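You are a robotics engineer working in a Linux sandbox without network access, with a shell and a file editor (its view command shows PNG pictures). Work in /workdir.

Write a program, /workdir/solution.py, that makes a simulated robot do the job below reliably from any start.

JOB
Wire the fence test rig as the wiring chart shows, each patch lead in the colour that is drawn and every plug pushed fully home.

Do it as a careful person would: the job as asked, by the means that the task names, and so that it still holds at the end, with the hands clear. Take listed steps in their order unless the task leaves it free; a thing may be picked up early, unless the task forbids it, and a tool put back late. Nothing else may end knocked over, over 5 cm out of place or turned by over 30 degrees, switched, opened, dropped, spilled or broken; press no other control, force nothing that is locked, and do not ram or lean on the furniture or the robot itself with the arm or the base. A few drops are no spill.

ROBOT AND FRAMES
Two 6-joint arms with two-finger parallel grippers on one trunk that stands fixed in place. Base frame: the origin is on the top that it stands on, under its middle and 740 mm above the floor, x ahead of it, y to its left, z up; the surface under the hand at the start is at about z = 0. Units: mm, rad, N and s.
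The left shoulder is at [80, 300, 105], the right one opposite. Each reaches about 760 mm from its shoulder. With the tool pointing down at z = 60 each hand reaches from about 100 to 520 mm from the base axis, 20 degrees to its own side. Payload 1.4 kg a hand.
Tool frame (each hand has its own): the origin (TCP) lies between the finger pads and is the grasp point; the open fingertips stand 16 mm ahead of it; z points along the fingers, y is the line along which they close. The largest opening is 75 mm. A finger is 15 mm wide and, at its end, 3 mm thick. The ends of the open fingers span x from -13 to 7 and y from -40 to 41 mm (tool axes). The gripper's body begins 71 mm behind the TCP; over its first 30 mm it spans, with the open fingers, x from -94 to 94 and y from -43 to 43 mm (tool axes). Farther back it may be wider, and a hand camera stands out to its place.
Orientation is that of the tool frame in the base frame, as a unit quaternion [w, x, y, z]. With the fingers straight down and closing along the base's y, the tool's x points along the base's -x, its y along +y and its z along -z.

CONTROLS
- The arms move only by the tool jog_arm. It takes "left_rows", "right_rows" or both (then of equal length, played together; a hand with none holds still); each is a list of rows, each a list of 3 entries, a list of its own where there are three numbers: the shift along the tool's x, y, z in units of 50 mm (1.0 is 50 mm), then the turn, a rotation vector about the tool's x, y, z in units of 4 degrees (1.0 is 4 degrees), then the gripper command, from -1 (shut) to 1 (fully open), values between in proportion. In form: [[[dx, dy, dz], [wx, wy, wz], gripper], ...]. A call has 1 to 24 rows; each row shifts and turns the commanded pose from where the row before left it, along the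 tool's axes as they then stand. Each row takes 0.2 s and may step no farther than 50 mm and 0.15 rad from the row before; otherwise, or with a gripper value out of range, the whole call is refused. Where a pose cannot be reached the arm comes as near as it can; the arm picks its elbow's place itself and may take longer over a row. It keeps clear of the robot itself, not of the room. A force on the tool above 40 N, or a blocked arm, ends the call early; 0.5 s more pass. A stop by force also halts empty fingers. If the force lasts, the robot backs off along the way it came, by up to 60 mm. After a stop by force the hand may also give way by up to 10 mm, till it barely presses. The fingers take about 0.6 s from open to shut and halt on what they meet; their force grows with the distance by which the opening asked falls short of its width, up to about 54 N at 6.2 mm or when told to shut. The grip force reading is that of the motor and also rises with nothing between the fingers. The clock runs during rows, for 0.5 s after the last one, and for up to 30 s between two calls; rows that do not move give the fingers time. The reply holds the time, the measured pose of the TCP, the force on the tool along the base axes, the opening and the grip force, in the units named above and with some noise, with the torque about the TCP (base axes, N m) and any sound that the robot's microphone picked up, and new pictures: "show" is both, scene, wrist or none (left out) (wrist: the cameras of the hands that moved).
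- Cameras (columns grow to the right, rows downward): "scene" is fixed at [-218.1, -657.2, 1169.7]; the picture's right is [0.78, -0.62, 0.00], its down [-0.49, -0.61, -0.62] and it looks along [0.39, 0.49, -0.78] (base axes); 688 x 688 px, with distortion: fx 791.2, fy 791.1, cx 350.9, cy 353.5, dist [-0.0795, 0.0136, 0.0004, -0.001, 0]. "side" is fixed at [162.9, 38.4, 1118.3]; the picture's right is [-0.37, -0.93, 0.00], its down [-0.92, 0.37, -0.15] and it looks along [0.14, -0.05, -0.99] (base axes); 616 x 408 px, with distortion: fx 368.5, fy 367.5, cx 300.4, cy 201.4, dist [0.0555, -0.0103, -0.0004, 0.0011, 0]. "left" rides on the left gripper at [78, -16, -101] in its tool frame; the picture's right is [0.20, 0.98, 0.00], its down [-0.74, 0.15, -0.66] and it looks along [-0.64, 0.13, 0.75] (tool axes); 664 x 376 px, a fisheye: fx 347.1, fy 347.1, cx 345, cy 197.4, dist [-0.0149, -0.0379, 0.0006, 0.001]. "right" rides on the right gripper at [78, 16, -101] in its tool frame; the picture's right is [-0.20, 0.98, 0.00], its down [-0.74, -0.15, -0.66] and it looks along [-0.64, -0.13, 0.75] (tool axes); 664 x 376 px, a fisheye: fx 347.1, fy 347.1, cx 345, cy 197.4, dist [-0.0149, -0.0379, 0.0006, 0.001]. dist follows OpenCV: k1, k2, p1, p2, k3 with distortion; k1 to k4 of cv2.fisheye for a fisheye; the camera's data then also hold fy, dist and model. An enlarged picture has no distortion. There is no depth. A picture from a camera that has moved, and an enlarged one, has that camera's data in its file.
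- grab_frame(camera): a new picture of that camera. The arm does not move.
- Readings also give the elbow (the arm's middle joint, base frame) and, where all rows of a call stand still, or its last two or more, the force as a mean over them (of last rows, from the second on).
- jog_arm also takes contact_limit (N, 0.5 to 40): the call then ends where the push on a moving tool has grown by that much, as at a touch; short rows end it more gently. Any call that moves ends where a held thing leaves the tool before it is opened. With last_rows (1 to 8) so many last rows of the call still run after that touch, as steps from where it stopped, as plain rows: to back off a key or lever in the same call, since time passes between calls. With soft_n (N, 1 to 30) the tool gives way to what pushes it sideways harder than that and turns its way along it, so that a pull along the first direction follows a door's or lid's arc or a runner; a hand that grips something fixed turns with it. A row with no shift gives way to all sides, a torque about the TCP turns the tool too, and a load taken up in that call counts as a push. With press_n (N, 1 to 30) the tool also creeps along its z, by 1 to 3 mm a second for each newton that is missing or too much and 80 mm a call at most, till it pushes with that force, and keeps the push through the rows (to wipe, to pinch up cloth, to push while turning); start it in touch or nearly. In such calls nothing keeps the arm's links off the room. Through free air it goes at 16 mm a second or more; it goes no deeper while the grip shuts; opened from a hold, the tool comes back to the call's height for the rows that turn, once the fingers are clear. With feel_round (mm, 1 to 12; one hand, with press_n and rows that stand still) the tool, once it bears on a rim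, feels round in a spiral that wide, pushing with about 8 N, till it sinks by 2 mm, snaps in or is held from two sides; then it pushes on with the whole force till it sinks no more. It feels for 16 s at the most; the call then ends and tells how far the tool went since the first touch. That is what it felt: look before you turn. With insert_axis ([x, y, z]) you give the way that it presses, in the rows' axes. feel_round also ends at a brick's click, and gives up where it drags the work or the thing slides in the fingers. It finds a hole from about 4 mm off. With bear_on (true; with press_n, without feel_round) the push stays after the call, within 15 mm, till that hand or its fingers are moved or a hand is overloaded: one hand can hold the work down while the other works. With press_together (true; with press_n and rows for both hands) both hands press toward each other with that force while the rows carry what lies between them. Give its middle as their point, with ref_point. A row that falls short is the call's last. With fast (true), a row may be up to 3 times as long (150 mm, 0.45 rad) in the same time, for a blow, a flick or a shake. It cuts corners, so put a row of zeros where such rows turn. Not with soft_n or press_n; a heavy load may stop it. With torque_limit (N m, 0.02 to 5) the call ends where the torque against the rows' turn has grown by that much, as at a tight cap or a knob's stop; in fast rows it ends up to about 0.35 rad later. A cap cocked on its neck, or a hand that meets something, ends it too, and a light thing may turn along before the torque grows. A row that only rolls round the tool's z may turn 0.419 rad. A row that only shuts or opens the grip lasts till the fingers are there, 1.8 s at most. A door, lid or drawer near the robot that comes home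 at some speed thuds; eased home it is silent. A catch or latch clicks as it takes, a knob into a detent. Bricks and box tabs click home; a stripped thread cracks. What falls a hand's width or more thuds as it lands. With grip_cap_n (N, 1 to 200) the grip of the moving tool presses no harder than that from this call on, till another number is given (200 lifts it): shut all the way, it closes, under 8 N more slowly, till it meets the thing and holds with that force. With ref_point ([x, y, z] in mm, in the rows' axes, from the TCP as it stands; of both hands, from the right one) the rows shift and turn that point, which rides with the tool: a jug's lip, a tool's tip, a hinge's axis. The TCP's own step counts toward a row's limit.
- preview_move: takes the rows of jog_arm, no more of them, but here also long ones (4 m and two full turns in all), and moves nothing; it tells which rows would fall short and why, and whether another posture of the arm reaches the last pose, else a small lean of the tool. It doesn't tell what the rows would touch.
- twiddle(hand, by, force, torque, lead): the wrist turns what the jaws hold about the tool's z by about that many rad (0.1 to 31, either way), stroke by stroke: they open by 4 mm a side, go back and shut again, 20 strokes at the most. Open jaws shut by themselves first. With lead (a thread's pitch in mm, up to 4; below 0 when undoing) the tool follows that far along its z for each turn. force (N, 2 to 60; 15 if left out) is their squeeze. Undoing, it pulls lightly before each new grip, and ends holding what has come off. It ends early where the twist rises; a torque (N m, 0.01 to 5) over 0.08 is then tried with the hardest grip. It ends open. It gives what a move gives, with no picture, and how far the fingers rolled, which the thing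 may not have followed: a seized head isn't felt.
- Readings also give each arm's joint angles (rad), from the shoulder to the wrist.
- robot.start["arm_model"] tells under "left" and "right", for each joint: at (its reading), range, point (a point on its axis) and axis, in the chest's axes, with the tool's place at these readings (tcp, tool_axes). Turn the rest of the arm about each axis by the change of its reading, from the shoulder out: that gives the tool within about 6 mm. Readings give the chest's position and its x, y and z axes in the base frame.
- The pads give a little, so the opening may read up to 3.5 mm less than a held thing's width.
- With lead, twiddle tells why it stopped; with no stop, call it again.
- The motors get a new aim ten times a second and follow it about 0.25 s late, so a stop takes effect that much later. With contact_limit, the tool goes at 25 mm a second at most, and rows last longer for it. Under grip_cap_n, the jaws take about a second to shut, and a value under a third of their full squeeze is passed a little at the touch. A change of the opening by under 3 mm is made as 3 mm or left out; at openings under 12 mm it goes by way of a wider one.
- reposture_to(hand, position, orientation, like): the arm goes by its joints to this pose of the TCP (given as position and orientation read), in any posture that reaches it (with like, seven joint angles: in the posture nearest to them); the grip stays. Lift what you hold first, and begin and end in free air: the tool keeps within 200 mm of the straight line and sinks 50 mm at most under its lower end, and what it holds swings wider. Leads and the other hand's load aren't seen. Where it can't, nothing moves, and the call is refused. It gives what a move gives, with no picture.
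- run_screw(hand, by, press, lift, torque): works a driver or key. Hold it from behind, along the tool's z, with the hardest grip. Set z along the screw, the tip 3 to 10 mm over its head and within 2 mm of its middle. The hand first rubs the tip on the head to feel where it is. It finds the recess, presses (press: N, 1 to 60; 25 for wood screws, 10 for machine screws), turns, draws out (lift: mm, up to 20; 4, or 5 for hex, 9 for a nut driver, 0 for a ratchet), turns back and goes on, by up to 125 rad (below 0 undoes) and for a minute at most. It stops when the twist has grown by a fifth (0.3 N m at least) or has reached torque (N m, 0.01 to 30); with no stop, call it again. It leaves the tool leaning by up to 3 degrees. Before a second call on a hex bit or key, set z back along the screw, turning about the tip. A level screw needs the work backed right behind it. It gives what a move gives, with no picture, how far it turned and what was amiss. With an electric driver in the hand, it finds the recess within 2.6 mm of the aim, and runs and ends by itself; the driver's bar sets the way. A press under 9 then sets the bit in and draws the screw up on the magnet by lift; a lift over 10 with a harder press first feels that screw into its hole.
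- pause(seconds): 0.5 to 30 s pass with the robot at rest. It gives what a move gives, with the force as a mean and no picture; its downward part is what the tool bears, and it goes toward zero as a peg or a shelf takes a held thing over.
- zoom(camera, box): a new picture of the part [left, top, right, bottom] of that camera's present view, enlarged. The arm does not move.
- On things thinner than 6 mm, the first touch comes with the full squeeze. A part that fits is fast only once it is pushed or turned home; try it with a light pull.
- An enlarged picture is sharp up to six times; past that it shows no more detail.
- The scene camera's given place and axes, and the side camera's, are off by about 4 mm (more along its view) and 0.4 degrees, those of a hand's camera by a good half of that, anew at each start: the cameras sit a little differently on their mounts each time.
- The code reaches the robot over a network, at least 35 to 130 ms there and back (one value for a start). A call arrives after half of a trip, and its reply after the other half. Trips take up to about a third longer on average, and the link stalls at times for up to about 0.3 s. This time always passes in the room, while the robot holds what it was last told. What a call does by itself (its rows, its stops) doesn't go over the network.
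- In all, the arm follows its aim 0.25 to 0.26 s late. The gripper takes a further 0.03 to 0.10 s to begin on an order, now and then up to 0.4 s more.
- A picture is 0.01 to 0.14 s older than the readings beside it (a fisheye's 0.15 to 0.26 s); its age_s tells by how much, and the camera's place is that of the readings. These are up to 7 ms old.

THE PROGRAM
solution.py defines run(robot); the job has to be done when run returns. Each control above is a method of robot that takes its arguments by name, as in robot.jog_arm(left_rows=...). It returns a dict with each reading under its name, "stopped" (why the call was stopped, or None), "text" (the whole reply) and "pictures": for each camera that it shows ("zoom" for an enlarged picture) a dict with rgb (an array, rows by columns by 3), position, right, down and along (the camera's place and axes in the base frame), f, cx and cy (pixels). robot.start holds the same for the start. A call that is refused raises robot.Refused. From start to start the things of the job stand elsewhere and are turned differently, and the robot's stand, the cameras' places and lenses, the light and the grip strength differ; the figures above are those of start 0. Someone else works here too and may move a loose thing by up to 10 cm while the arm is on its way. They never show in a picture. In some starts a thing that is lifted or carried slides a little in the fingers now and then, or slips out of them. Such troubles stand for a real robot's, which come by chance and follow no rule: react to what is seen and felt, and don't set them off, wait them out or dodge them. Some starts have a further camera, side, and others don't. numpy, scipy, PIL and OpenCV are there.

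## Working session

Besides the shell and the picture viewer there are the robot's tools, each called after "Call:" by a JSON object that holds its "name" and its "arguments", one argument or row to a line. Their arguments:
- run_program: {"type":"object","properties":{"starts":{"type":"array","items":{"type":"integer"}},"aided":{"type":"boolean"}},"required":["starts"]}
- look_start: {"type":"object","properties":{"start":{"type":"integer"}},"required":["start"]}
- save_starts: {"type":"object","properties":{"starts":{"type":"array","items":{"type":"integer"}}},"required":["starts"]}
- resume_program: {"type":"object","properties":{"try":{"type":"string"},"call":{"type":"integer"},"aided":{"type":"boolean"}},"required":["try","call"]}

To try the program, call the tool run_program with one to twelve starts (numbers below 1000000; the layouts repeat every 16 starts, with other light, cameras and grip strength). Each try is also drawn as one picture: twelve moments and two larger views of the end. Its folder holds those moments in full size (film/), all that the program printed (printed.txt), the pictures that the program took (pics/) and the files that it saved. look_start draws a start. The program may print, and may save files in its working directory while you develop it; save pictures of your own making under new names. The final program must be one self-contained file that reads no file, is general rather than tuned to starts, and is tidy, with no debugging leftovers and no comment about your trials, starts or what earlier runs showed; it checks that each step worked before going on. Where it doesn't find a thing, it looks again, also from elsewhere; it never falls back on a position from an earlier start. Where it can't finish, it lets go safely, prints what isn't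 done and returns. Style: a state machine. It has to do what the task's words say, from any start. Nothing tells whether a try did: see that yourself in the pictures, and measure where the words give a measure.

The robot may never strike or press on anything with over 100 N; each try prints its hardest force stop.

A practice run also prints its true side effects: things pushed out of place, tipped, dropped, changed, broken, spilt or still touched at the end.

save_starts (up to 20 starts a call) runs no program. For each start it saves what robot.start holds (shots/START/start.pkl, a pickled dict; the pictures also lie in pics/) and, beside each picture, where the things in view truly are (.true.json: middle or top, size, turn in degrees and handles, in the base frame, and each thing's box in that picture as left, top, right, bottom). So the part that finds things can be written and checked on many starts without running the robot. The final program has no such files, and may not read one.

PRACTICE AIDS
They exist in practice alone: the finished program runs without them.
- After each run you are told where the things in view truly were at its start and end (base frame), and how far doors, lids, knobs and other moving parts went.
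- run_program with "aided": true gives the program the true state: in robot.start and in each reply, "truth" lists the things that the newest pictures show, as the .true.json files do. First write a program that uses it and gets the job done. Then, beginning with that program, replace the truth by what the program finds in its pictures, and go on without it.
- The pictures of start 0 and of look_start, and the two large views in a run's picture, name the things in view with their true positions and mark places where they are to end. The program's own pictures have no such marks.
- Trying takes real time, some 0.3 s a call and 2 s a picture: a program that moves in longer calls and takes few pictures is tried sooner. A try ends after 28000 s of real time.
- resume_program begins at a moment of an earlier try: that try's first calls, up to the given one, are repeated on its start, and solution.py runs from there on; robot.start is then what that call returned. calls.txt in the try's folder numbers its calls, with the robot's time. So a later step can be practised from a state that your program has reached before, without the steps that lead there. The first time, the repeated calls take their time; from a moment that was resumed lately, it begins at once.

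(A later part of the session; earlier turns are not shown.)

```bash
cd /workdir && cat src/m1_geom.py src/m2_rig.py
```

```text
"""Wires the fence test rig with the two arms, guided by the hand cameras.

The arms calibrate themselves on the rig's sockets. Then, lead by lead: map the bench, trace the
cables to pair the plugs, pick up a plug, measure how it sits in the fingers, find the socket's
hole with a light touch, push until it snaps home and check it. Units: mm, rad, N.
"""
import dataclasses
import enum
import itertools
import math

import cv2
import numpy as np
from scipy.spatial import ConvexHull, cKDTree
from scipy.spatial.transform import Rotation

HANDS = ('left', 'right')
UP = np.array([0., 0., 1.])


# ---------------------------------------------------------------- geometry

def unit(v):
    v = np.asarray(v, float)
    return v / (np.linalg.norm(v, axis=-1, keepdims=True) + 1e-12)


def wrap(angle):
    return (angle + math.pi) % (2 * math.pi) - math.pi


def skew(a):
    return np.array([[0., -a[2], a[1]], [a[2], 0., -a[0]], [-a[1], a[0], 0.]])


def turn(vector):
    """Rotation matrix of a rotation vector."""
    angle = math.sqrt(vector[0] ** 2 + vector[1] ** 2 + vector[2] ** 2)
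    if angle < 1e-12:
        return np.eye(3)
    k = skew(vector) / angle
    return np.eye(3) + math.sin(angle) * k + (1 - math.cos(angle)) * k @ k


def turn_vector(matrix):
    return Rotation.from_matrix(matrix).as_rotvec()


def level(heading):
    """Level unit vector with that heading."""
    return np.array([math.cos(heading), math.sin(heading), 0.])


def tool_axes(heading, tilt):
    """Tool orientation with the fingers tilted from straight down toward that heading."""
    return turn(UP * heading) @ turn([0., -tilt, 0.]) @ np.diag([-1., 1., -1.])


def beyond(points, shape):
    """How far points lie outside a shape's convex hull (negative: inside), seen from above."""
    sides = ConvexHull(shape[:, :2], qhull_options='QJ').equations
    return (points[..., :2] @ sides[:, :2].T + sides[:, 2]).max(-1)


def sample(image, pixels, border=0.):
    """Bilinear look-up at pixels of shape (..., 2)."""
    flat = np.nan_to_num(pixels.reshape(-1, 2), nan=-1e4).astype(np.float32)
    count = len(flat)
    padded = np.zeros((-(-count // 512) * 512, 2), np.float32)
    padded[:count] = np.clip(flat, -1e4, 1e4)
    out = cv2.remap(image, padded.reshape(-1, 512, 2), None, cv2.INTER_LINEAR,
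                    borderMode=cv2.BORDER_CONSTANT, borderValue=(border,) * 4)
    return out.reshape((-1,) + image.shape[2:])[:count].reshape(pixels.shape[:-1] + image.shape[2:])


def blur(image, sigma):
    return cv2.GaussianBlur(image, (0, 0), sigma)


class Chain:
    """Kinematics of one arm, over its six moving joints."""
    MOVING = [0, 1, 3, 4, 5, 6]

    def __init__(self, start, hand):
        model, chest = start['arm_model'][hand], np.array(start['chest position'], float)
        self.home = np.array(model['at'], float)[self.MOVING]
        self.limits = np.array(model['range'], float)[self.MOVING]
        self.points = np.array(model['point'], float)[self.MOVING] + chest
        self.axes = unit(np.array(model['axis'], float)[self.MOVING])
        self.tcp = np.array(model['tcp'], float) + chest
        self.tool = Rotation.from_matrix(np.array(model['tool_axes'], float).T).as_matrix()

    def links(self, q):
        """TCP, tool axes, and each joint's axis and a point on it."""
        rot, shift, axes, points = np.eye(3), np.zeros(3), [], []
        for axis, point, angle in zip(self.axes, self.points, q - self.home):
            axes.append(rot @ axis)
            points.append(rot @ point + shift)
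            step = turn(axis * angle)
            shift = shift + rot @ (point - step @ point)
            rot = rot @ step
        return rot @ self.tcp + shift, rot @ self.tool, np.array(axes), np.array(points)

    def pose(self, q):
        return self.links(q)[:2]

    def jacobian(self, q, offset=(0., 0., 0.)):
        """Shift (rows 0-2) and turn (rows 3-5) per joint, of a point given in the tool frame."""
        tcp, rot, axes, points = self.links(q)
        return np.vstack([np.cross(axes, tcp + rot @ offset - points).T, axes.T])

    def solve(self, position, rot, guess):
        """Joint angles for a pose, and their least distance to a limit (negative: out of reach)."""
        q, weight = np.array(guess, float), np.array([1., 1., 1., 200., 200., 200.])
        for _ in range(30):
            tcp, now, axes, points = self.links(q)
            error = np.r_[position - tcp, turn_vector(rot @ now.T)] * weight
            if np.linalg.norm(error) < 0.02:
                break
            jac = np.vstack([np.cross(axes, tcp - points).T, axes.T]) * weight[:, None]
            step = np.linalg.solve(jac.T @ jac + 25 * np.eye(6), jac.T @ error)
            q += step * min(1., 0.5 / np.abs(step).max())
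        return q, self.margin(q) if np.linalg.norm(error) < 0.5 else -1.

    def margin(self, q):
        return min((q - self.limits[:, 0]).min(), (self.limits[:, 1] - q).min())


class View:
    """A hand camera's picture. `origin` and `axes` (columns: right, down, along) are its true pose."""

    def __init__(self, picture, hand, postures, opening):
        self.image = np.asarray(picture['rgb'])
        self.size = np.array(self.image.shape[1::-1])
        self.hand, self.postures, self.joints, self.opening = hand, postures, postures[hand], opening
        self.focal = np.array([picture['f'], picture.get('fy', picture['f'])], float)
        self.centre = np.array([picture['cx'], picture['cy']], float) - 0.5
        self.fisheye = np.array(picture['dist'], float) if picture.get('model') == 'fisheye' else None
        self.origin = self.axes = self.tcp = self.tool = None

    @property
    def rgb(self):
        return self.image.astype(np.float32)

    def _bend(self, angle):
        k, t = self.fisheye, angle * angle
        return angle * (1 + t * (k[0] + t * (k[1] + t * (k[2] + t * k[3]))))

    def pixels(self, points):
        """Pixels of base-frame points; NaN behind the camera or past the lens's edge."""
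        local = (np.asarray(points, float) - self.origin) @ self.axes
        radius = np.hypot(local[..., 0], local[..., 1]) + 1e-9
        angle = np.arctan2(radius, local[..., 2])
        reach = np.tan(np.minimum(angle, 1.4)) if self.fisheye is None else self._bend(angle)
        reach = np.where(angle < 1.02, reach, np.nan)
        return local[..., :2] * (reach / radius)[..., None] * self.focal + self.centre

    def local_rays(self, pixels):
        """Unit rays in the camera's own axes."""
        plane = (np.asarray(pixels, float) - self.centre) / self.focal
        radius = np.linalg.norm(plane, axis=-1) + 1e-9
        angle = np.arctan(radius)
        if self.fisheye is not None:
            for _ in range(8):
                angle = angle + radius - self._bend(angle)
        return np.concatenate([plane * (np.sin(angle) / radius)[..., None], np.cos(angle)[..., None]], -1)

    def at_height(self, pixels, height):
        """Where the pixels' rays meet a level plane."""
        rays = self.local_rays(pixels) @ self.axes.T
        return self.origin + rays * ((height - self.origin[2]) / np.minimum(rays[..., 2], -0.02))[..., None]

    def shows(self, points, margin=0.):
        pixels = np.nan_to_num(self.pixels(points), nan=-1e4)
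        return ((pixels >= margin) & (pixels <= self.size - 1 - margin)).all(-1)

    def hidden_by_hand(self, margin=0.004):
        """Mask of the picture's part that the camera's own gripper covers (margin in rad)."""
        mask = np.zeros(self.image.shape[:2], np.uint8)
        half = self.opening / 2
        parts = [np.vstack([box_corners((x0, x1), (side * half, side * (half + thick)), (z,))
                            for z, x0, x1, thick in FINGER[k:k + 2]]) for side in (-1, 1) for k in range(3)]
        parts.append(box_corners((-94., 22.), (-max(half + 22, 34), max(half + 22, 34)), (-101., -69.)))
        for part in parts:
            local = (self.tcp + part @ self.tool.T - self.origin) @ self.axes
            flat = local[:, :2] / np.maximum(local[:, 2:], 5.)
            hull = cv2.convexHull(flat.astype(np.float32))[:, 0]
            steps = np.linspace(0, 1, 24, endpoint=False)[None, :, None]
            line = (hull[:, None] * (1 - steps) + np.roll(hull, -1, 0)[:, None] * steps).reshape(-1, 2)
            if self.fisheye is not None:
                radius = np.linalg.norm(line, axis=1, keepdims=True) + 1e-9
                line = line / radius * self._bend(np.minimum(np.arctan(radius), 1.3))
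            cv2.fillPoly(mask, [np.round(line * self.focal + self.centre).astype(np.int32)], 1)
        grow = 2 * round(margin * self.focal[0]) + 1
        return cv2.dilate(mask, cv2.getStructuringElement(cv2.MORPH_ELLIPSE, (grow, grow))) > 0


# ---------------------------------------------------------------- the hand's shape (tool frame)

FINGERTIP = np.array([6.5, 0., 15.3])  # the lowest point of the shut fingers, as their camera sees it
FINGER = np.array([  # sections of one finger: z, x from, x to, thickness
    [15., -13., 7., 2.5], [0., -22., 9., 4.], [-56., -64., 19., 21.], [-71., -94., 21., 21.]])


def box_corners(*sides):
    return np.array(list(itertools.product(*sides)), float)


def hand_cloud(opening):
    """Points all over the hand: its fingers (first), the gripper's body, its motor and the camera."""
    def block(*spans):
        return box_corners(*[np.linspace(low, high, math.ceil((high - low) / 16) + 1) for low, high in spans])

    half, fingers = opening / 2, []
    for z in np.linspace(15., -71., 12):
        front, back, thick = [np.interp(-z, -FINGER[:, 0], FINGER[:, k]) for k in (1, 2, 3)]
        fingers.append(box_corners(np.linspace(front, back, 4), (-half - thick, half + thick), (z,)))
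    wide = max(44., half + 22.)
    return np.vstack(fingers + [block((-94., 22.), (-wide, wide), (-101., -71.)),
                                block((-72., -8.), (-32., 32.), (-190., -101.)),
                                block((74., 101.), (-31., 31.), (-123., -96.))])


# ---------------------------------------------------------------- the rig

SOCKET_HEIGHT, DISC_RADIUS = 35., 8.9
SOCKETS = {  # name: (distance along the row from its left end, colour of the disc)
    'SOLAR +': (0., 'red'), 'SOLAR -': (34., 'black'),
    'BATTERY +': (110., 'red'), 'BATTERY -': (144., 'black'),
    'PV +': (222., 'red'), 'PV -': (256., 'black'), 'BAT +': (290., 'red'), 'BAT -': (324., 'black'),
    'OUT +': (358., 'red'), 'OUT -': (392., 'black'),
    'ENERGISER -': (471., 'black'), 'ENERGISER +': (505., 'red'),
    'ENERGISER EARTH': (539., 'green'), 'ENERGISER FENCE': (573., 'yellow'),
    'METER FENCE': (650., 'yellow'), 'METER EARTH': (684., 'green')}
CHART = [  # the wiring chart: left socket, right socket, colour of the lead
    ('SOLAR +', 'PV +', 'red'), ('SOLAR -', 'PV -', 'black'),
    ('BATTERY +', 'BAT +', 'red'), ('BATTERY -', 'BAT -', 'black'),
    ('OUT +', 'ENERGISER +', 'red'), ('OUT -', 'ENERGISER -', 'black'),
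    ('ENERGISER EARTH', 'METER EARTH', 'green'), ('ENERGISER FENCE', 'METER FENCE', 'yellow')]
BOXES = np.array([  # rig frame (x into the fronts, y to the left, z up): low corner, high corner
    [[0, -59, 0], [75, 25, 74]], [[0, -171, 0], [75, -83, 98]], [[0, -419, 0], [75, -195, 84]],
    [[0, -601, 0], [75, -443, 110]], [[0, -709, 0], [75, -625, 94]],
    [[40, -72, 60], [75, 38, 215]],  # the solar panel
    [[95, -720, 0], [200, 40, 500]]], float)  # the chart's board
BENCH = np.array([[-510., -915.], [280., 250.]])  # the part of the bench's top that is safe to use, likewise


class Rig:
    """Pose of the row of boxes: the origin lies on the bench under its leftmost socket."""

    def __init__(self, x, y, heading):
        self.origin, self.heading = np.array([x, y, 0.]), heading
        self.axes = turn(UP * heading)

    def to_base(self, points):
        return np.asarray(points, float) @ self.axes.T + self.origin

    def to_rig(self, points):
        return (np.asarray(points, float) - self.origin) @ self.axes

    def socket(self, name):
        return self.to_base([0., -SOCKETS[name][0], SOCKET_HEIGHT])

    def along(self, point):
        """How far to the right of the leftmost socket a point lies."""
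        return -self.to_rig(point)[..., 1]


def obstacles(filled):
    """The boxes and the plugs in those sockets, as low and high corners in the rig's frame."""
    plugs = [[[-38., -SOCKETS[name][0] - 7.5, SOCKET_HEIGHT - 7.5], [0., -SOCKETS[name][0] + 7.5, SOCKET_HEIGHT + 7.5]]
             for name in filled]
    return np.concatenate([BOXES, np.reshape(plugs, (-1, 2, 3))])


def colour_maps(rgb):
    """How red, green and yellow each pixel is: above 1 for the full colour, about 0 for grey."""
    r, g, b = np.moveaxis(rgb, -1, 0)
    total = r + g + b + 30.
    return {'red': (r - np.maximum(g, b) - 2 * np.maximum(g - b, 0)) / total / 0.2,
            'green': (g - np.maximum(r, b)) / total / 0.09,
            'yellow': (np.minimum(r, g) - b) / total / 0.2}


def controller_discs(origin, rays):
    """Where the controller's three evenly spaced red discs must lie to be seen along these rays."""
    points = rays * np.abs(np.linalg.svd((rays * [[1], [-2], [1]]).T)[2][-1])[:, None]
    return origin + points * (SOCKETS['OUT +'][0] - SOCKETS['PV +'][0]) / np.linalg.norm(points[2] - points[0])


def find_controller(view):
    """The controller's three red discs, known by their blue surround and level row: [(name, pixel)]."""
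    red, discs = colour_maps(view.rgb)['red'], []
    blue = (view.rgb[..., 2] - view.rgb[..., 0]) / (view.rgb.sum(-1) + 30.) > 0.12
    _, _, stats, middles = cv2.connectedComponentsWithStats((red > 0.35).astype(np.uint8))
    around = np.array([[math.cos(a), math.sin(a)] for a in np.linspace(0, 2 * math.pi, 16, endpoint=False)])
    for (_, _, width, height, area), middle in zip(stats[1:], middles[1:]):
        if (area > max(15, 0.45 * width * height) and max(width, height) < 2.5 * min(width, height)
                and sample(blue.astype(np.float32), middle + around * [width, height] * 0.8).mean() > 0.7):
            discs.append(middle)
    for pixels in itertools.combinations(sorted(discs, key=lambda pixel: -pixel[0]), 3):
        a, b, c = controller_discs(view.origin, view.local_rays(pixels) @ view.axes.T)
        if np.linalg.norm((a + c) / 2 - b) < 3 and abs(b[2] - SOCKET_HEIGHT) < 110 and unit(a - c)[1] > 0.85:
            return list(zip(('PV +', 'BAT +', 'OUT +'), pixels))
    return []


def face_pixels(view, rig, flat):
    """Pixels of points (y, z of the rig) on the boxes' fronts."""
    return view.pixels(rig.to_base(np.concatenate([np.zeros(flat.shape[:-1] + (1,)), flat], -1)))


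def locate_disc(view, rig, name, reach):
    """Pixel of an empty socket's middle, within reach of where it is expected, by its symmetry; or None."""
    middle, step = np.array([-SOCKETS[name][0], SOCKET_HEIGHT]), 0.25
    line = np.arange(-reach - 14, reach + 14.01, step)
    patch = blur(sample(view.rgb, face_pixels(view, rig, middle + np.stack(np.meshgrid(line, line), -1))), 1.5)
    angles = np.linspace(0, 2 * math.pi, 24, endpoint=False)
    polar = np.arange(0.8, 11.7, 0.7)[:, None, None] * np.stack([np.cos(angles), np.sin(angles)], 1)

    def rings(shifts):
        return sample(patch, (shifts[..., None, None, :] + polar - line[0]) / step)

    def roundness(values):
        values = values - values.mean((-3, -2), keepdims=True)
        return (values.mean(-2) ** 2).mean((-2, -1)) / ((values ** 2).mean((-3, -2, -1)) + 2.)

    grid = np.arange(-reach, reach + 0.01, 1.)
    shifts = np.stack(np.meshgrid(grid, grid), -1).reshape(-1, 2)
    shift = shifts[roundness(rings(shifts)).argmax()]
    for _ in range(4):
        values = rings(shift + np.array([[0, 0], [step, 0], [-step, 0], [0, step], [0, -step]]))
        odd = values - np.roll(values, 12, 2)
        odd = (odd - odd.mean(1, keepdims=True)).reshape(5, -1)
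        slope = np.stack([odd[1] - odd[2], odd[3] - odd[4]], 1) / (2 * step)
        shift = shift - np.clip(np.linalg.solve(slope.T @ slope + np.eye(2), slope.T @ odd[0]), -0.7, 0.7)
    values = rings(shift)
    tints = {colour: tint.mean() for colour, tint in colour_maps(values[5:9]).items()}
    seen = max(tints, key=tints.get) if max(tints.values()) > 0.3 else 'black'
    if roundness(values) < 0.72 or seen != SOCKETS[name][1]:
        return None
    return face_pixels(view, rig, middle + shift)


def measure_sockets(view, rig, reach, filled=()):
    """The empty sockets that show whole and large enough: [(name, pixel)]."""
    found, hidden = [], view.hidden_by_hand().astype(np.float32)
    for name in SOCKETS:
        ray = rig.socket(name) - view.origin
        grain = np.linalg.norm(ray) / view.focal[0] / max(unit(ray) @ rig.axes[:, 0], 0.01)
        outline = view.pixels(rig.socket(name) + box_corners((0,), (-9, 0, 9), (-9, 0, 9)) @ rig.axes.T)
        if name not in filled and grain < 2.2 and sample(hidden, outline, 1.).max() == 0:
            found.append((name, locate_disc(view, rig, name, reach)))
    return [(name, pixel) for name, pixel in found if pixel is not None]


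def rim_points(view, rig, name, shift, reach, hidden):
    """Edge points between a socket's disc and its white outline, on spokes from the presumed middle.

    Returns each spoke's direction (y, z of the rig) and how far outside the nominal radius the edge lies.
    """
    angles = np.linspace(0, 2 * math.pi, 60, endpoint=False)
    spokes = np.stack([np.cos(angles), np.sin(angles)], 1)
    middle = np.array([-SOCKETS[name][0], SOCKET_HEIGHT]) + shift
    grain = np.linalg.norm(rig.socket(name) - view.origin) / view.focal[0]
    step = max(0.06, grain / 3)
    radii = np.arange(-reach - 3 * step, reach + 3.01 * step, step)
    flat = middle + spokes[:, None] * (DISC_RADIUS + radii)[None, :, None]
    pixels = view.pixels(rig.to_base(np.concatenate([np.zeros(flat.shape[:2] + (1,)), flat], -1)))
    white = sample(view.rgb.min(-1), pixels)
    free = sample(hidden.astype(np.float32), pixels, 1.).max(1) == 0
    slope = cv2.GaussianBlur(np.gradient(white, axis=1), (5, 1), 1.)
    best = slope[:, 2:-2].argmax(1) + 2
    rows = np.arange(len(best))
    before, peak, after = slope[rows, best - 1], slope[rows, best], slope[rows, best + 1]
    offset = radii[best] + step * 0.5 * (before - after) / np.minimum(before - 2 * peak + after, -1e-6)
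    good = free & (peak >= before) & (peak >= after) & (peak * max(grain, 0.2) / step > 4.)
    return spokes[good], offset[good]


def fit_rim(spokes, offsets, tolerance, free_radius):
    """Robust shift of a circle (and change of its radius) from edge offsets; also the inlier mask."""
    design = np.c_[spokes, np.ones(len(spokes))]
    damping = np.diag([1e-3, 1e-3, 1e-3 if free_radius else 30.])
    picks = np.random.default_rng(0).integers(len(spokes), size=(80, 3))
    trials = np.linalg.solve(design[picks].transpose(0, 2, 1) @ design[picks] + damping,
                             design[picks].transpose(0, 2, 1) @ offsets[picks][..., None])[..., 0]
    solution = trials[(np.abs(trials @ design.T - offsets) < tolerance).sum(1).argmax()]
    for _ in range(3):
        inliers = np.abs(design @ solution - offsets) < tolerance
        solution = np.linalg.solve(design[inliers].T @ design[inliers] + damping, design[inliers].T @ offsets[inliers])
    return solution, inliers


def find_fingertip(views, side):
    """An open finger's outer corner, dark in all these views: its tool-frame place and camera ray; or None."""
    step, corner = 0.2, FINGERTIP + [0., side * (views[0].opening / 2 + 1.9), 0.]
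    out, ahead = np.meshgrid(np.arange(-16, 16, step), np.arange(-26, 12, step))
    plane = corner + np.stack([0 * out, side * out, ahead], -1)
    patches = [np.log(sample(view.rgb.max(-1), view.pixels(view.tcp + plane @ view.tool.T)) + 20.) for view in views]
    patch = blur(np.percentile(patches, 65, axis=0).astype(np.float32), 1.2)
    outline = np.array([(0.19 * back, -back, 1., 0.19) for back in np.linspace(1., 13., 16)]
                       + [(across, -0.2, 0., 1.) for across in np.linspace(-1.7, -0.6, 8)])
    shifts = box_corners(np.arange(-9, 9, step), np.arange(-10, 10, step))[:, None]
    outside, inside = [sample(patch, (shifts + outline[:, :2] + way * outline[:, 2:] + [16, 26]) / step)
                       for way in (0.4, -0.4)]
    contrast = np.tanh((outside - inside) / 0.6).mean(1)
    if contrast.max() < 0.15:
        return None
    view, shift = views[0], shifts[contrast.argmax(), 0]
    return corner, unit(view.tcp + view.tool @ (corner + [0., side * shift[0], shift[1]]) - view.origin) @ view.axes


class Calibration:
    """Estimates the errors of the arms' kinematics, the cameras' mounts and the rig's pose.

    Per arm: 6 joint zeros, 3 sags, the camera's shift and turn in the tool frame, the hand's length.
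    Last come the rig's x, y and heading.
    """
    ARM = 16
    SPREAD = np.array(([0.035] * 6 + [0.004] * 3 + [2.2] * 3 + [0.003] * 3 + [4.]) * 2 + [100., 100., 0.03])
    PLAY = np.array([0.0022, 0.0014, 0.001, 0.0024, 0.0018, 0.0024])  # of each joint, from view to view

    def __init__(self, start):
        self.chains = {hand: Chain(start, hand) for hand in HANDS}
        self.mounts = {}
        for hand in HANDS:
            picture, rot = start['pictures'][hand], orientation(start, hand)
            axes = np.array([picture['right'], picture['down'], picture['along']], float).T
            self.mounts[hand] = (rot.T @ (np.array(picture['position']) - start[hand + '_position']),
                                 Rotation.from_matrix(rot.T @ axes).as_matrix())
        self.values, self.prior = np.zeros_like(self.SPREAD), np.zeros_like(self.SPREAD)
        self.sightings, self.fingertips, self.rig = {}, [], None

    def _part(self, hand):
        return slice(self.ARM * HANDS.index(hand), self.ARM * (HANDS.index(hand) + 1))

    def _levers(self, hand, q):
        """Gravity's lever about the three pitch joints, of order 1."""
        tcp, _, axes, points = self.chains[hand].links(q)
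        weights = np.array([0.3 * points[2] + 0.5 * points[3] + 0.2 * tcp, 0.7 * points[3] + 0.3 * tcp,
                            0.5 * points[5] + 0.5 * tcp]) - points[1:4]
        return (weights[:, 0] * axes[1:4, 1] - weights[:, 1] * axes[1:4, 0]) / [250., 250., 100.]

    def error(self, hand, q):
        """True minus read joint angles."""
        values = self.values[self._part(hand)]
        return values[:6] + np.r_[0., values[6:9] * self._levers(hand, q), 0., 0.]

    def links(self, hand, q):
        """True TCP, tool axes, joint axes and points on them, at these readings."""
        tcp, tool, axes, points = self.chains[hand].links(q + self.error(hand, q))
        return tcp + tool[:, 2] * self.values[self._part(hand)][15], tool, axes, points

    def tool_pose(self, hand, q):
        return self.links(hand, q)[:2]

    def joints_for(self, hand, position, rot, guess):
        """Readings at which the tool truly has that pose, and their margin to the joints' limits."""
        true, margin = self.chains[hand].solve(position - rot[:, 2] * self.values[self._part(hand)][15], rot, guess)
        read = true - self.error(hand, true)
        return read, min(margin, self.chains[hand].margin(read))

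    def mount(self, hand):
        values, (origin, axes) = self.values[self._part(hand)], self.mounts[hand]
        return origin + values[9:12], turn(values[12:15]) @ axes

    def place(self, view, play=0.):
        """Gives a view its true pose."""
        origin, axes = self.mount(view.hand)
        view.tcp, view.tool = self.tool_pose(view.hand, view.joints + play)
        view.origin, view.axes = view.tcp + view.tool @ origin, view.tool @ axes
        return view

    @staticmethod
    def _sighting(view, sockets):
        return [name for name, _ in sockets], view.local_rays([pixel for _, pixel in sockets])

    def note(self, view, sockets):
        if sockets:
            self.sightings[view] = self._sighting(view, sockets)

    def guess_rig(self):
        """First pose of the rig, from the sightings of the controller."""
        middle = np.mean([controller_discs(view.origin, rays @ view.axes.T)[1]
                          for view, (_, rays) in self.sightings.items()], 0)
        self.values[-3:] = self.prior[-3:] = [middle[0], middle[1] + SOCKETS['BAT +'][0], 0.]
        self.rig = Rig(*self.values[-3:])

    @staticmethod
    def _ray_terms(origin, axes, points, rays):
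        """Angular residuals of measured rays, and their change per shift and turn of the camera."""
        offsets = points - origin
        distance, rays = np.linalg.norm(offsets, axis=1), rays @ axes.T
        first = unit(np.cross(rays, axes[:, 1]))
        across = np.stack([first, np.cross(rays, first)], 1)
        residual = np.einsum('nij,nj->ni', across, unit(offsets)).ravel()
        slope = np.concatenate([-across / distance[:, None, None], np.cross(across, rays[:, None])], 2)
        return residual, slope.reshape(-1, 6)

    def _view_terms(self, view, names, rays):
        self.place(view)
        points = np.array([self.rig.socket(name) for name in names])
        residual, slope = self._ray_terms(view.origin, view.axes, points, rays)
        _, _, axes, pivots = self.links(view.hand, view.joints)
        joints = slope @ np.vstack([np.cross(axes, view.origin - pivots).T, axes.T])
        shifts, jac = slope[:, :3] @ view.tool, np.zeros((len(residual), len(self.values)))
        jac[:, self._part(view.hand)] = np.c_[joints, joints[:, 1:4] * self._levers(view.hand, view.joints),
                                              shifts, slope[:, 3:] @ view.tool, shifts[:, 2]]
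        swing = np.repeat(np.cross(UP, points - self.rig.origin), 2, 0)
        jac[:, -3:] = -np.c_[slope[:, :2], (slope[:, :3] * swing).sum(1)]
        return residual, jac, joints * self.PLAY

    @staticmethod
    def _weight(view, residual, scatter, noise):
        """Weight matrix of a view's residuals: the joints' play is shared, and strays count less."""
        variance, shared = np.full(len(residual), (noise / view.focal[0]) ** 2 + 1e-4 ** 2), scatter @ scatter.T
        own = (variance * np.linalg.solve(shared * 400 + np.diag(variance), residual)).reshape(-1, 2)
        weight = np.linalg.inv(shared + np.diag(variance + np.repeat((own ** 2).sum(1), 2) / 2))
        return weight / max(1., residual @ weight @ residual / (3. * len(residual)))

    def refine(self, view, sockets):
        """Takes the joints' play out of one view's pose, by the sockets that it shows."""
        if len(sockets) > 1:
            residual, _, scatter = self._view_terms(view, *self._sighting(view, sockets))
            play = self.PLAY * (scatter.T @ self._weight(view, residual, scatter, 0.3) @ residual)
            self.place(view, -play)

    def solve(self, noise=0.15, rounds=6):
        """Robust least squares over all sightings (noise in pixels). Returns their median misfit in rad."""
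        for _ in range(rounds):
            normal = np.diag(self.SPREAD ** -2.)
            gradient, misfits = normal @ (self.values - self.prior), []
            for view, (names, rays) in self.sightings.items():
                residual, jac, scatter = self._view_terms(view, names, rays)
                weight = self._weight(view, residual, scatter, noise)
                normal, gradient = normal + jac.T @ weight @ jac, gradient + jac.T @ weight @ residual
                misfits += list(np.linalg.norm(residual.reshape(-1, 2), axis=1))
            for hand, corner, ray in self.fingertips:
                residual, slope = self._ray_terms(*self.mount(hand), corner[None], ray[None])
                jac = np.zeros((2, len(self.values)))
                jac[:, self._part(hand)][:, 9:15] = slope / 0.001
                normal, gradient = normal + jac.T @ jac, gradient + jac.T @ residual / 0.001
            self.values -= np.linalg.solve(normal, gradient)
            self.rig = Rig(*self.values[-3:])
        for view in self.sightings:
            self.place(view)
        return float(np.median(misfits))


def orientation(reply, hand):
    w, x, y, z = reply[hand + '_orientation']
    return Rotation.from_quat([x, y, z, w]).as_matrix()


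def read_joints(reply, hand, chain):
    """The joint readings, refined by the finer reading of the TCP's position."""
    q = np.array(reply[hand + '_joint angles'], float)[Chain.MOVING]
    jac = chain.jacobian(q)[:3]
    gap = np.array(reply[hand + '_position']) - chain.pose(q)[0]
    return q + jac.T @ np.linalg.solve(jac @ jac.T + 1e4 * np.eye(3), gap)
```

```bash
cd /workdir && cat src/m3_bench.py src/m4_fit.py
```

```text
# ---------------------------------------------------------------- the bench and the leads on it

COLOURS = ('red', 'black', 'green', 'yellow')
PLUG_RADIUS, BODY_HALF, PIN_END, RELIEF_END = 7.5, 13.5, 28.5, 21.5  # from the middle of the plug's body
REST_HEIGHT = 6.9  # of a plug's axis when it lies on the bench
CABLE_LENGTH = 353.


@dataclasses.dataclass(eq=False)
class Plug:
    """A plug's pose: the middle of its body, and axes whose first one points along the pin."""
    colour: str
    position: np.ndarray
    axes: np.ndarray
    score: float = 0.

    @property
    def heading(self):
        return math.atan2(self.axes[1, 0], self.axes[0, 0])

    def at(self, along):
        return self.position + along * self.axes[:, 0]

    def around(self, along, across):
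        """A level grid of points about the plug."""
        return self.position + box_corners(along, across, (0.,)) @ turn(UP * self.heading).T

    def into(self, origin, axes):
        return Plug(self.colour, (self.position - origin) @ axes, axes.T @ self.axes, self.score)

    def out_of(self, origin, axes):
        return Plug(self.colour, origin + axes @ self.position, axes @ self.axes, self.score)


def arm_capsules(calibration, hand, q):
    """An arm as capsules (end, end, radius): pedestal, upper arm, forearm, wrist, gripper, fingers, camera."""
    tcp, tool, _, points = calibration.links(hand, q)
    return [(points[0] * [1, 1, 0], points[1], 55.), (points[1], points[2], 50.), (points[2], points[3], 48.),
            (points[3], points[5], 55.), (points[5], tcp + tool @ [-35, 0, -70], 75.),
            (tcp + tool @ [-35, 0, -70], tcp, 45.), (tcp + tool @ [-20, 0, -115], tcp + tool @ [90, 0, -110], 35.)]


FOOT = np.array([65., 128., 42.])  # half sizes and height of the room that an arm's foot takes
POLE = [(0 * UP, 25 * UP, 55.), (0 * UP, 1200 * UP, 22.)]  # capsules: the foot and the shaft of the robot's mast


def segment_gap(a0, a1, b0, b1):
    """Least distance between segments (broadcasts over leading axes)."""
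    u, v, w = a1 - a0, b1 - b0, a0 - b0
    uu, uv, vv, uw, vw = [(p * q).sum(-1) for p, q in ((u, u), (u, v), (v, v), (u, w), (v, w))]
    s = np.clip((uv * vw - vv * uw) / np.maximum(uu * vv - uv * uv, 1e-6), 0, 1)
    t = np.clip((uv * s + vw) / np.maximum(vv, 1e-6), 0, 1)
    s = np.clip((uv * t - uw) / np.maximum(uu, 1e-6), 0, 1)
    return np.linalg.norm(w + s[..., None] * u - t[..., None] * v, axis=-1)


def likeness(rgb):
    """How much each pixel looks like each colour of lead, from 0 to 1; rgb is 1 for the bare bench."""
    tints = colour_maps(rgb * 140.)
    maps = {colour: np.clip((tint - 0.2) / 0.6, 0, 1) for colour, tint in tints.items()}
    maps['red'] = maps['red'] * (1 - np.clip(tints['yellow'] - 0.4, 0, 1))
    maps['black'] = np.clip((0.74 - rgb.max(-1)) / 0.26, 0, 1) * (1 - np.maximum.reduce(list(maps.values())))
    return maps


class Bench:
    """The bench from above at 1 mm a cell, pieced together from views; the robot is at the bottom."""
    FAR, LEFT, SHAPE, HEIGHT = 730., 688., (672, 1408), 5.
    COARSE = 16

    def __init__(self, calibration, filled):
        self.calibration, self.filled = calibration, filled
        self.rgb = np.ones(self.SHAPE + (3,), np.float32)
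        self.quality = np.zeros(self.SHAPE, np.float32)
        self.maps, self.sighted = likeness(self.rgb), []
        depth, along = calibration.rig.to_rig(self.grid(self.COARSE))[..., 0], calibration.rig.along(self.grid(self.COARSE))
        self.interest = np.where((depth > -250) & (depth < 0) & (along > -160) & (along < 830), 1., 0.4 * (depth < 70))

    @classmethod
    def cell(cls, points):
        return np.stack([cls.LEFT - points[..., 1], cls.FAR - points[..., 0]], -1)

    @classmethod
    def place(cls, rows, columns):
        return np.stack([cls.FAR - rows, cls.LEFT - columns, np.full(rows.shape, cls.HEIGHT)], -1)

    @classmethod
    def grid(cls, step):
        return cls.place(*np.mgrid[:cls.SHAPE[0] // step, :cls.SHAPE[1] // step] * step + (step - 1) / 2)

    def in_zone(self, points):
        """Whether points lie on the bench, before the boxes or beside them."""
        depth, along = self.calibration.rig.to_rig(points)[..., 0], self.calibration.rig.along(points)
        return (along > -BENCH[1, 1]) & (along < -BENCH[0, 1]) & (depth < np.where((along < -30) | (along > 715), BENCH[1, 0], -2))

    def out_of_sight(self, view, points):
        """Whether a box, a seated plug or an arm stands between a view and these points."""
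        rig = self.calibration.rig
        blocked = sample(view.hidden_by_hand(0.012).astype(np.float32), view.pixels(points), 1.) > 0
        origin = rig.to_rig(view.origin)
        rays = rig.to_rig(points) - origin + 1e-9
        for low, high in obstacles(self.filled):
            near, far = (low - 2 - origin) / rays, (high + 2 - origin) / rays
            blocked |= np.minimum(near, far).max(-1) < np.minimum(np.maximum(near, far).min(-1), 1.)
        for hand in HANDS:
            capsules = arm_capsules(self.calibration, hand, view.postures[hand])
            foot = capsules[0][0]
            blocked |= (np.abs(points - foot)[..., :2] < [48, 112]).all(-1)
            for a, b, radius in capsules[:3] + POLE[:1] if hand == view.hand else capsules:
                blocked |= segment_gap(view.origin, points, a, b) < radius
        return blocked

    def worth(self, view, step):
        """How well a view shows each cell of a coarser grid: 0 where hidden, more for near and steep."""
        points = self.grid(step)
        rays = points - view.origin
        distance = np.linalg.norm(rays, axis=-1)
        steepness = -rays[..., 2] / distance
        shown = (steepness > 0.45) & view.shows(points, 4) & self.in_zone(points)
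        shown[shown] = ~self.out_of_sight(view, points[shown])
        return np.where(shown, steepness ** 2 * 300. / distance, 0.).astype(np.float32)

    def add(self, view):
        """Takes in a view: its plugs, and its pixels where they are the best so far."""
        quality = cv2.resize(self.worth(view, 4), self.SHAPE[::-1], interpolation=cv2.INTER_NEAREST)
        valid = cv2.erode((quality > 0).astype(np.uint8), np.ones((3, 3), np.uint8))
        if valid.sum() < 5000:
            return
        rgb, (rows, columns) = np.ones_like(self.rgb), np.nonzero(valid)
        seen = sample(view.rgb, view.pixels(self.place(rows, columns)))
        rgb[rows, columns] = seen / np.median(seen, 0)
        grey = cv2.resize(rgb.min(-1) * valid, None, fx=0.25, fy=0.25, interpolation=cv2.INTER_AREA)
        light = cv2.morphologyEx(grey, cv2.MORPH_CLOSE, np.ones((11, 11), np.uint8))
        light = blur(light, 1.5) / np.maximum(blur((light > 0).astype(np.float32), 1.5), 0.01)
        rgb /= np.maximum(cv2.resize(light, self.SHAPE[::-1]), 0.45)[..., None]
        rgb[valid == 0] = 1.
        inside = np.minimum(cv2.distanceTransform(valid, cv2.DIST_L2, 3), 25.) / 25.
        quality = blur(quality, 3.) * inside
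        for colour, image in likeness(rgb).items():
            for plug in self.detect(colour, image):
                whole = (sample(valid, self.cell(plug.around(np.arange(-27, 14, 4), (-4, 0, 4)))) > 0).mean() > 0.85
                if whole and unit(view.origin - plug.position)[2] > 0.58:
                    self.sighted.append((float(sample(quality, self.cell(plug.position))), plug))
        better = quality > self.quality
        self.rgb[better], self.quality[better] = rgb[better], quality[better]
        self.maps = likeness(self.rgb)

    def forget(self, shape=None, margin=0.):
        """Drops what is known of the bench round a shape, or of all of it."""
        def stale(points):
            return np.full(points.shape[:-1], True) if shape is None else beyond(points, shape) < margin

        cells = cv2.resize(stale(self.grid(4)).astype(np.uint8), self.SHAPE[::-1], interpolation=cv2.INTER_NEAREST) > 0
        self.rgb[cells], self.quality[cells] = 1., 0.
        self.sighted = [(quality, plug) for quality, plug in self.sighted if not stale(plug.position)]
        self.maps = likeness(self.rgb)

    def correct(self, plug):
        """Puts a plug that was measured from close by in the place of its sightings."""
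        self.sighted = [(1., Plug(plug.colour, plug.position, turn(UP * plug.heading), 1.4))] + [
            entry for entry in self.sighted if entry[1].colour != plug.colour
            or (np.abs((entry[1].position - plug.position) @ plug.axes)[:2] > [34, 13]).any()]

    def expect(self, shape):
        """Marks a shape as worth a close look."""
        self.interest[beyond(self.grid(self.COARSE), shape) < 45] = 1.

    def value(self, colour, points):
        return sample(self.maps[colour], self.cell(points))

    def clutter(self, points):
        """1 where a lead lies, 0 on the bare bench, in between where unseen."""
        unseen = sample(self.quality, self.cell(points)) == 0
        return np.maximum.reduce([self.value(colour, points) for colour in COLOURS] + [0.4 * unseen])

    @classmethod
    def detect(cls, colour, image):
        """The plugs in a map of one colour."""
        parts = [(box_corners(np.arange(-11, 12, 2), (-5, -2.5, 0, 2.5, 5)), 1.),  # body
                 (box_corners(np.arange(-28, -15, 2), (-1.5, 0, 1.5)), 0.35),  # strain relief and cable
                 (box_corners(np.arange(-10, 11, 4), (-12, 12)), -0.3),  # beside the body
                 (box_corners((-21, -19, 19, 21), (-7, 7)), -0.3),  # off its corners
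                 (box_corners((19, 21, 23, 26, 29, 32, 35), (-3, 0, 3)), -0.25)]  # round the bare pin
        thick = cv2.distanceTransform((blur(image, 1.) > 0.5).astype(np.uint8), cv2.DIST_L2, 5)
        rows, columns = np.nonzero((thick[::2, ::2] > 4.2) & (cv2.dilate(thick, np.ones((31, 31)))[::2, ::2] < 17))
        if not len(rows):
            return []
        places = np.stack([cls.FAR - 2. * rows, cls.LEFT - 2. * columns], 1)
        headings = np.radians(np.arange(0, 360, 7.5))
        spin = np.array([turn(UP * heading)[:2, :2].T for heading in headings])

        def rate(at):
            return sum(weight * sample(image, cls.cell(at[:, None, None] + part @ spin)).mean(-1)
                       for part, weight in parts)

        scores = np.vstack([rate(places[k:k + 200]) for k in range(0, len(places), 200)])
        found = []
        while scores.max() > 0.8 and len(found) < 16:
            index, way = np.unravel_index(scores.argmax(), scores.shape)
            near = (np.linalg.norm(places - places[index], axis=1) < 5)[:, None] & (
                np.abs(wrap(headings - headings[way])) < 0.3)
            weights = np.exp((scores - scores.max()) / 0.02) * near
            heading = np.angle((weights.sum(0) * np.exp(1j * headings)).sum())
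            middle = weights.sum(1) @ places / weights.sum()
            found.append(Plug(colour, np.r_[middle, REST_HEIGHT], turn(UP * heading), float(scores.max())))
            local = (places - middle) @ spin[way].T
            scores[(np.abs(local[:, 0]) < 24) & (np.abs(local[:, 1]) < 11)] = 0
        return found

    def plugs(self, colour):
        """The loose plugs of one colour, each as its best view showed it."""
        found = []
        for quality, plug in sorted(self.sighted, key=lambda entry: -entry[1].score - 0.3 * entry[0]):
            outdone = quality < 0.65 * sample(self.quality, self.cell(plug.position)) and plug.score < 1.2
            if plug.colour == colour and not outdone and not any(
                    (np.abs((plug.position - other.position) @ other.axes)[:2] < [34, 13]).all() for other in found):
                found.append(plug)
        return found

    def trace(self, colour, start, heading, goals, step=5., beam=400):
        """Follows a cable from a point. Gives (cost, path) or None for each goal: (point, heading, looseness)."""
        others = np.maximum.reduce([self.maps[c] for c in COLOURS if c != colour])
        width = cv2.distanceTransform((self.maps[colour] > 0.5).astype(np.uint8), cv2.DIST_L2, 3)
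        price = 1 - np.clip(blur(self.maps[colour], 1.) * 1.25, 0, 1) + 0.04 * np.clip(width - 4, 0, 5)
        price = np.minimum(price, 1 - 0.65 * cv2.dilate(others, np.ones((3, 3))))
        price = np.where(self.quality > 0, price, 0.3).astype(np.float32) * 2.5
        bends = np.radians([-24, -16, -10, -5, 0, 5, 10, 16, 24])
        paths, angle, bend = np.array(start, float)[None, None, :2], np.array([heading]), np.zeros(1)
        cost, results = np.zeros(1), [None] * len(goals)
        for count in range(1, int(1.2 * CABLE_LENGTH / step)):
            parent, choice = np.divmod(np.arange(len(cost) * len(bends)), len(bends))
            angle, smooth = angle[parent] + bends[choice], bend[parent]
            move = step * np.stack([np.cos(angle), np.sin(angle)], 1)
            ends = paths[parent, -1] + move
            cost = (cost[parent] + 2. * bends[choice] ** 2 + 4. * (bends[choice] - smooth) ** 2
                    + (sample(price, self.cell(ends), 1.) + sample(price, self.cell(ends - move / 2), 1.)) / 2)
            order = np.argsort(cost)
            state = np.round(np.c_[ends / 3., angle / 0.2]).astype(np.int64)[order] @ [1 << 24, 1 << 12, 1]
            keep = order[np.sort(np.unique(state, return_index=True)[1])[:beam]]
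            paths = np.concatenate([paths[parent[keep]], ends[keep, None]], 1)
            angle, cost, bend = angle[keep], cost[keep], (0.6 * smooth + 0.4 * bends[choice])[keep]
            for index, (point, arrival, looseness) in enumerate(goals):
                gap = np.linalg.norm(paths[:, -1] - point[:2], axis=1) / looseness
                misses = (gap / 4) ** 2 + (wrap(angle - arrival) / 0.4) ** 2 / looseness
                total = cost + misses + ((count * step - CABLE_LENGTH) / 22) ** 2 / looseness
                best = total.argmin()
                if gap[best] < 14 and (results[index] is None or total[best] < results[index][0]):
                    results[index] = (float(total[best]), paths[best])
        return results


# ---------------------------------------------------------------- a plug seen from close by

def plug_edges(eye, relief=True):
    """Points on the edges that show from an eye point (plug frame): places, directions and weights."""
    def ring(along, radius, count):
        angles = (np.arange(count) + 0.5) * 2 * math.pi / count
        return np.stack([np.full(count, along), radius * np.cos(angles), radius * np.sin(angles)], 1)

    corners = ring(0., PLUG_RADIUS, 8)
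    lit = unit(corners + np.roll(corners, 1, 0)) @ eye > REST_HEIGHT  # facet k lies before corner k
    lines = []
    for end in (-BODY_HALF, BODY_HALF):
        rim, end_lit = ring(end, PLUG_RADIUS - 0.1, 8), eye[0] / end > 1
        lines += [(rim[k - 1], rim[k], 4, 1.) for k in range(8) if lit[k] or end_lit]
    lines += [(corners[k] - [BODY_HALF, 0, 0], corners[k] + [BODY_HALF, 0, 0], 6, 1. if lit[k] != lit[k - 7] else 0.6)
              for k in range(8) if lit[k] or lit[k - 7]]
    if relief and eye[0] < -BODY_HALF:
        foot = ring(-BODY_HALF, 4.1, 12)
        lines += [(foot[k - 1], foot[k], 1, 0.8) for k in range(12) if foot[k] @ eye > -1.5 * np.linalg.norm(eye[1:])]
    places = [a + (b - a) * (k + 0.5) / count for a, b, count, _ in lines for k in range(count)]
    directions = [unit(b - a) for a, b, count, _ in lines for _ in range(count)]
    return np.array(places), np.array(directions), np.array([w for _, _, count, w in lines for _ in range(count)])


def picture_edges(view, scale):
    """Sharp edges' pixels and unit normals, leaving soft shadows out; scale is the picture's pixels per mm."""
    smooth = np.log(blur(view.rgb, max(1., 0.12 * scale)) + 25.)
    dx, dy = cv2.Sobel(smooth, cv2.CV_32F, 1, 0), cv2.Sobel(smooth, cv2.CV_32F, 0, 1)
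    strength = np.hypot(dx, dy)
    channel = strength.argmax(-1)[..., None]
    dx, dy = np.take_along_axis(dx, channel, -1)[..., 0], np.take_along_axis(dy, channel, -1)[..., 0]
    gain = 100. / max(np.median(strength.max(-1)), 0.004)
    dx16, dy16 = [np.clip(d * gain, -2e4, 2e4).astype(np.int16) for d in (dx, dy)]
    rows, columns = np.nonzero(cv2.Canny(dx16, dy16, 170, 330, L2gradient=True))
    slopes = np.stack([dx, dy], -1)
    slopes, broad = slopes[rows, columns], blur(slopes, 0.5 * scale)[rows, columns]
    sharp = (slopes ** 2).sum(1) > 1.8 * (slopes * broad).sum(1)
    return np.stack([columns, rows], 1)[sharp].astype(float), unit(slopes[sharp])


def fit_plug(view, guess, spread, tries=120):
    """Fits the plug's shape to an enlarged picture.

    `spread` is the doubt about the guess, in its own axes: three shifts, then three turns.
    The result's score is the share of its edges that the picture bears out; those seen end on prove nothing.
    """
    scale = view.focal[0] / np.linalg.norm(guess.position - view.origin)
    places, directions, weights = plug_edges((view.origin - guess.position) @ guess.axes)
    pixels = view.pixels(guess.position + places @ guess.axes.T)
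    shown = sample(view.hidden_by_hand(0.).astype(np.float32), pixels, 1.) < 0.5
    edges, normals = picture_edges(view, scale)
    if shown.sum() < 25 or len(edges) < 50:
        return Plug(guess.colour, guess.position, guess.axes, 0.)
    places, directions, weights = places[shown], directions[shown], weights[shown] / weights[shown].sum()

    def keys(at, normal):
        x, y = normal[..., 0], normal[..., 1]
        return np.concatenate([at / scale, 1.6 * np.stack([x * x - y * y, 2 * x * y], -1)], -1)

    tree, spread = cKDTree(keys(edges, normals)), np.asarray(spread, float)
    to_camera, offset = view.axes.T @ guess.axes, (guess.position - view.origin) @ view.axes
    poses = np.random.default_rng(0).normal(size=(tries, 6)) * spread * np.linspace(0., 1.3, tries)[:, None]
    for reach in (2.5, 2., 1.5, 1.2, 0.9, 0.7, 0.5, 0.4, 0.3, 0.25, 0.25, 0.25):
        turns = Rotation.from_rotvec(poses[:, 3:]).as_matrix().transpose(0, 2, 1)
        arms = places @ turns
        local = (arms + poses[:, None, :3]) @ to_camera.T + offset
        flat = local[..., :2] / local[..., 2:]
        along = directions @ turns @ to_camera.T
        run = along[..., :2] - flat * along[..., 2:]
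        normal, length = unit(run)[..., ::-1] * [1., -1.], np.minimum(np.linalg.norm(run, axis=-1) / 0.2, 1.)
        at = flat * view.focal + view.centre
        distance, nearest = tree.query(keys(at, normal), distance_upper_bound=2 * reach + 0.8)
        residual = ((at - edges[np.minimum(nearest, len(edges) - 1)]) * normal).sum(-1) / scale
        support = np.where(np.isfinite(distance), np.exp(-0.5 * (residual / reach) ** 2), 0.) * weights * length
        slope = np.concatenate([normal, -(normal * flat).sum(-1, keepdims=True)], -1) @ to_camera
        slope = slope * view.focal[0] / scale / local[..., 2:]
        jac = np.concatenate([slope, np.cross(arms, slope)], -1)
        weighted = (jac * support[..., None]).transpose(0, 2, 1) * 30. / reach ** 2
        merit = support.sum(1) - 0.008 * ((poses / spread) ** 2).sum(1)
        poses = poses - np.linalg.solve(weighted @ jac + np.diag(spread ** -2.),
                                        weighted @ residual[..., None] + (poses / spread ** 2)[..., None])[..., 0]
    best = merit.argmax()
    return Plug(guess.colour, guess.position + guess.axes @ poses[best, :3], guess.axes @ turn(poses[best, 3:]),
                float(support[best].sum()))


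def fit_held(view, guess):
    """Fits a plug in the fingers, where it may have slid or tipped."""
    fits = [fit_plug(view, guess, (3., 1., 3., 0.2, 0.12, 0.025))]
    for angle in np.arange(-0.75, 0.76, 0.25) if fits[0].score < 0.78 else []:
        tipped = Plug(guess.colour, guess.position, turn(view.tool[:, 1] * angle) @ guess.axes)
        rough = fit_plug(view, tipped, (9., 1.5, 5., 0.2, 0.12, 0.04), 200)
        fits.append(fit_plug(view, rough, (2., 1., 2., 0.2, 0.06, 0.02), 24))
    return max(fits, key=lambda plug: plug.score)


def search_plug(view, guess, cell=0.7, reach=24):
    """Fits a plug that may lie well off the guess: turned, reversed or tipped up on a cable.

    The shape is first tried in many poses, each at all shifts in the picture of up to `reach` cells of `cell` mm.
    """
    scale = view.focal[0] / np.linalg.norm(guess.position - view.origin)
    (edges, normals), step, border = picture_edges(view, scale), scale * cell, 2 * reach + 1
    colour = cv2.resize(own_colour(view, guess.colour), None, fx=1 / step, fy=1 / step, interpolation=cv2.INTER_AREA)
    maps, angles = [], np.arctan2(normals[:, 1], normals[:, 0])
    for k in range(12):  # nearness to the edges of each direction
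        blank = np.ones(colour.shape, np.uint8)
        columns, rows = np.minimum(edges[np.abs(wrap(2 * angles - k * math.pi / 6)) < 0.55] // step,
                                   np.array(colour.shape[::-1]) - 1).astype(int).T
        blank[rows, columns] = 0
        maps.append(np.exp(-0.5 * (cv2.distanceTransform(blank, cv2.DIST_L2, 3) * cell / 0.9) ** 2))
    maps = np.pad(maps + [colour], ((0, 0), (border, border), (border, border)))
    windows = np.lib.stride_tricks.sliding_window_view(maps, (border, border), (1, 2))
    core, trials = box_corners((-11, -6, 0, 6, 11), (-4, 4), (-4, 4)), []
    shifts = box_corners(*[np.arange(-reach, reach + 1) * cell] * 2)[:, ::-1] @ view.axes[:, :2].T
    for yaw, pitch, roll, size in itertools.product(np.arange(-0.84, 0.85, 0.14), np.arange(-0.7, 0.71, 0.14),
                                                    (0., 0.39), (0.86, 0.93, 1., 1.07, 1.14)):
        axes = turn(UP * (guess.heading + yaw)) @ turn([0., pitch, 0.]) @ turn([roll, 0., 0.])
        position = view.origin + (guess.position - view.origin) * size
        places, directions, weights = plug_edges((view.origin - position) @ axes, False)
        at, ahead = [view.pixels(position + points @ axes.T) for points in (np.vstack([places, core]), places + directions)]
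        way = ahead - at[:len(places)]
        layers = np.r_[np.round(np.arctan2(way[:, 0], -way[:, 1]) * 12 / math.pi) % 12, [12] * len(core)]
        columns, rows = np.clip(np.nan_to_num(at) // step + reach + 1, 0, np.array(windows.shape[2:0:-1]) - 1).astype(int).T
        length = np.minimum(np.nan_to_num(np.linalg.norm(way, axis=1)) / scale / 0.2, 1.)
        weights = np.r_[weights * length / weights.sum(), [0.5 / len(core)] * len(core)]
        merits = weights @ windows[np.nan_to_num(layers).astype(int), rows, columns].reshape(len(weights), -1)
        middles = position + shifts * size
        merits -= unlikeliness(guess, middles, axes)
        trials.append((merits.max(), Plug(guess.colour, middles[merits.argmax()], axes)))
    fits = [fit_plug(view, facing(view, plug), (3., 1., 1., 0.2, 0.06, 0.06), 24)
            for _, plug in sorted(trials, key=lambda trial: -trial[0])[:10]]
    return max(fits, key=lambda plug: plug.score - unlikeliness(guess, plug.position, plug.axes))


def unlikeliness(guess, middle, axes):
    """What speaks against a lying plug's pose: its way from the guess, and an end that floats or is sunk."""
    lowest = middle[..., 2] - BODY_HALF * abs(axes[2, 0]) - REST_HEIGHT
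    return (0.05 * (((middle - guess.position)[..., :2] / 14.) ** 2).sum(-1)
            + 0.05 * (np.minimum(lowest + 2., 0.) / 3.) ** 2 + 0.05 * (np.maximum(lowest, 0.) / 12.) ** 2)


def own_colour(view, colour):
    """How much each pixel of a close view has that colour of lead, from 0 to 1."""
    share = likeness(view.rgb / np.percentile(view.rgb.min(-1), 80))[colour]
    return np.where(view.hidden_by_hand(0.), 0., share).astype(np.float32)


def facing(view, plug):
    """The plug, reversed if the end that is nearer to the camera shows otherwise: bare pin or coloured cable."""
    near = np.sign((view.origin - plug.position) @ plug.axes[:, 0])
    points = plug.position + box_corners(near * np.arange(17., 22., 0.5), (-0.8, 0., 0.8), (0.,)) @ plug.axes.T
    cable = sample(own_colour(view, plug.colour), view.pixels(points), 0.5).mean() > 0.7
    return plug if cable == (near < 0) else Plug(plug.colour, plug.position, plug.axes * [-1, -1, 1], plug.score)


def crossed(view, plug):
    """Whether a cable of another colour lies over the plug's back."""
    pixels = view.pixels(plug.position + box_corners(np.arange(-12, 13, 1), (-2, 0, 2), (0,)) @ plug.axes.T + 6 * UP)
    others = [sample(own_colour(view, colour), pixels) for colour in COLOURS if colour != plug.colour]
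    return (np.max(others, 0) > 0.6).mean() > 0.15


def shows_colour(view, plug):
    """Whether the picture has the plug's colour where its body is."""
    rgb = sample(view.rgb, view.pixels(plug.position + box_corners(np.arange(-10, 11, 2), (-3, 0, 3), (0, 3))))
    tints = {colour: np.median(tint) for colour, tint in colour_maps(rgb).items()}
    if max(tints.values()) > 0.3:
        return max(tints, key=tints.get) == plug.colour
    return plug.colour == 'black' and np.median(rgb) < 0.8 * np.percentile(view.rgb.min(-1), 85)


def socket_shift(view, rig, names, plug):
    """How far these sockets' rims show from where they are expected, behind a held plug."""
    corners = view.pixels(plug.position + box_corners((-BODY_HALF, BODY_HALF), (-7, 7), (-7, 7)) @ plug.axes.T)
    hidden = view.hidden_by_hand(0.).astype(np.uint8)
    cv2.fillConvexPoly(hidden, cv2.convexHull(np.nan_to_num(corners).astype(np.int32)), 1)
    shift = np.zeros(2)
    for reach, tolerance in ((3.5, 0.5), (1., 0.25)):
        spokes, offsets = map(np.concatenate, zip(*[rim_points(view, rig, name, shift, reach, hidden) for name in names]))
        if len(offsets) < 14:
            return 0 * UP
        change, inliers = fit_rim(spokes, offsets, tolerance, False)
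        shift = shift + change[:2]
    firm = np.linalg.eigvalsh(spokes[inliers].T @ spokes[inliers])[0] > 1.5
    return rig.axes @ np.r_[0., shift] if firm and inliers.sum() >= 14 else 0 * UP
```

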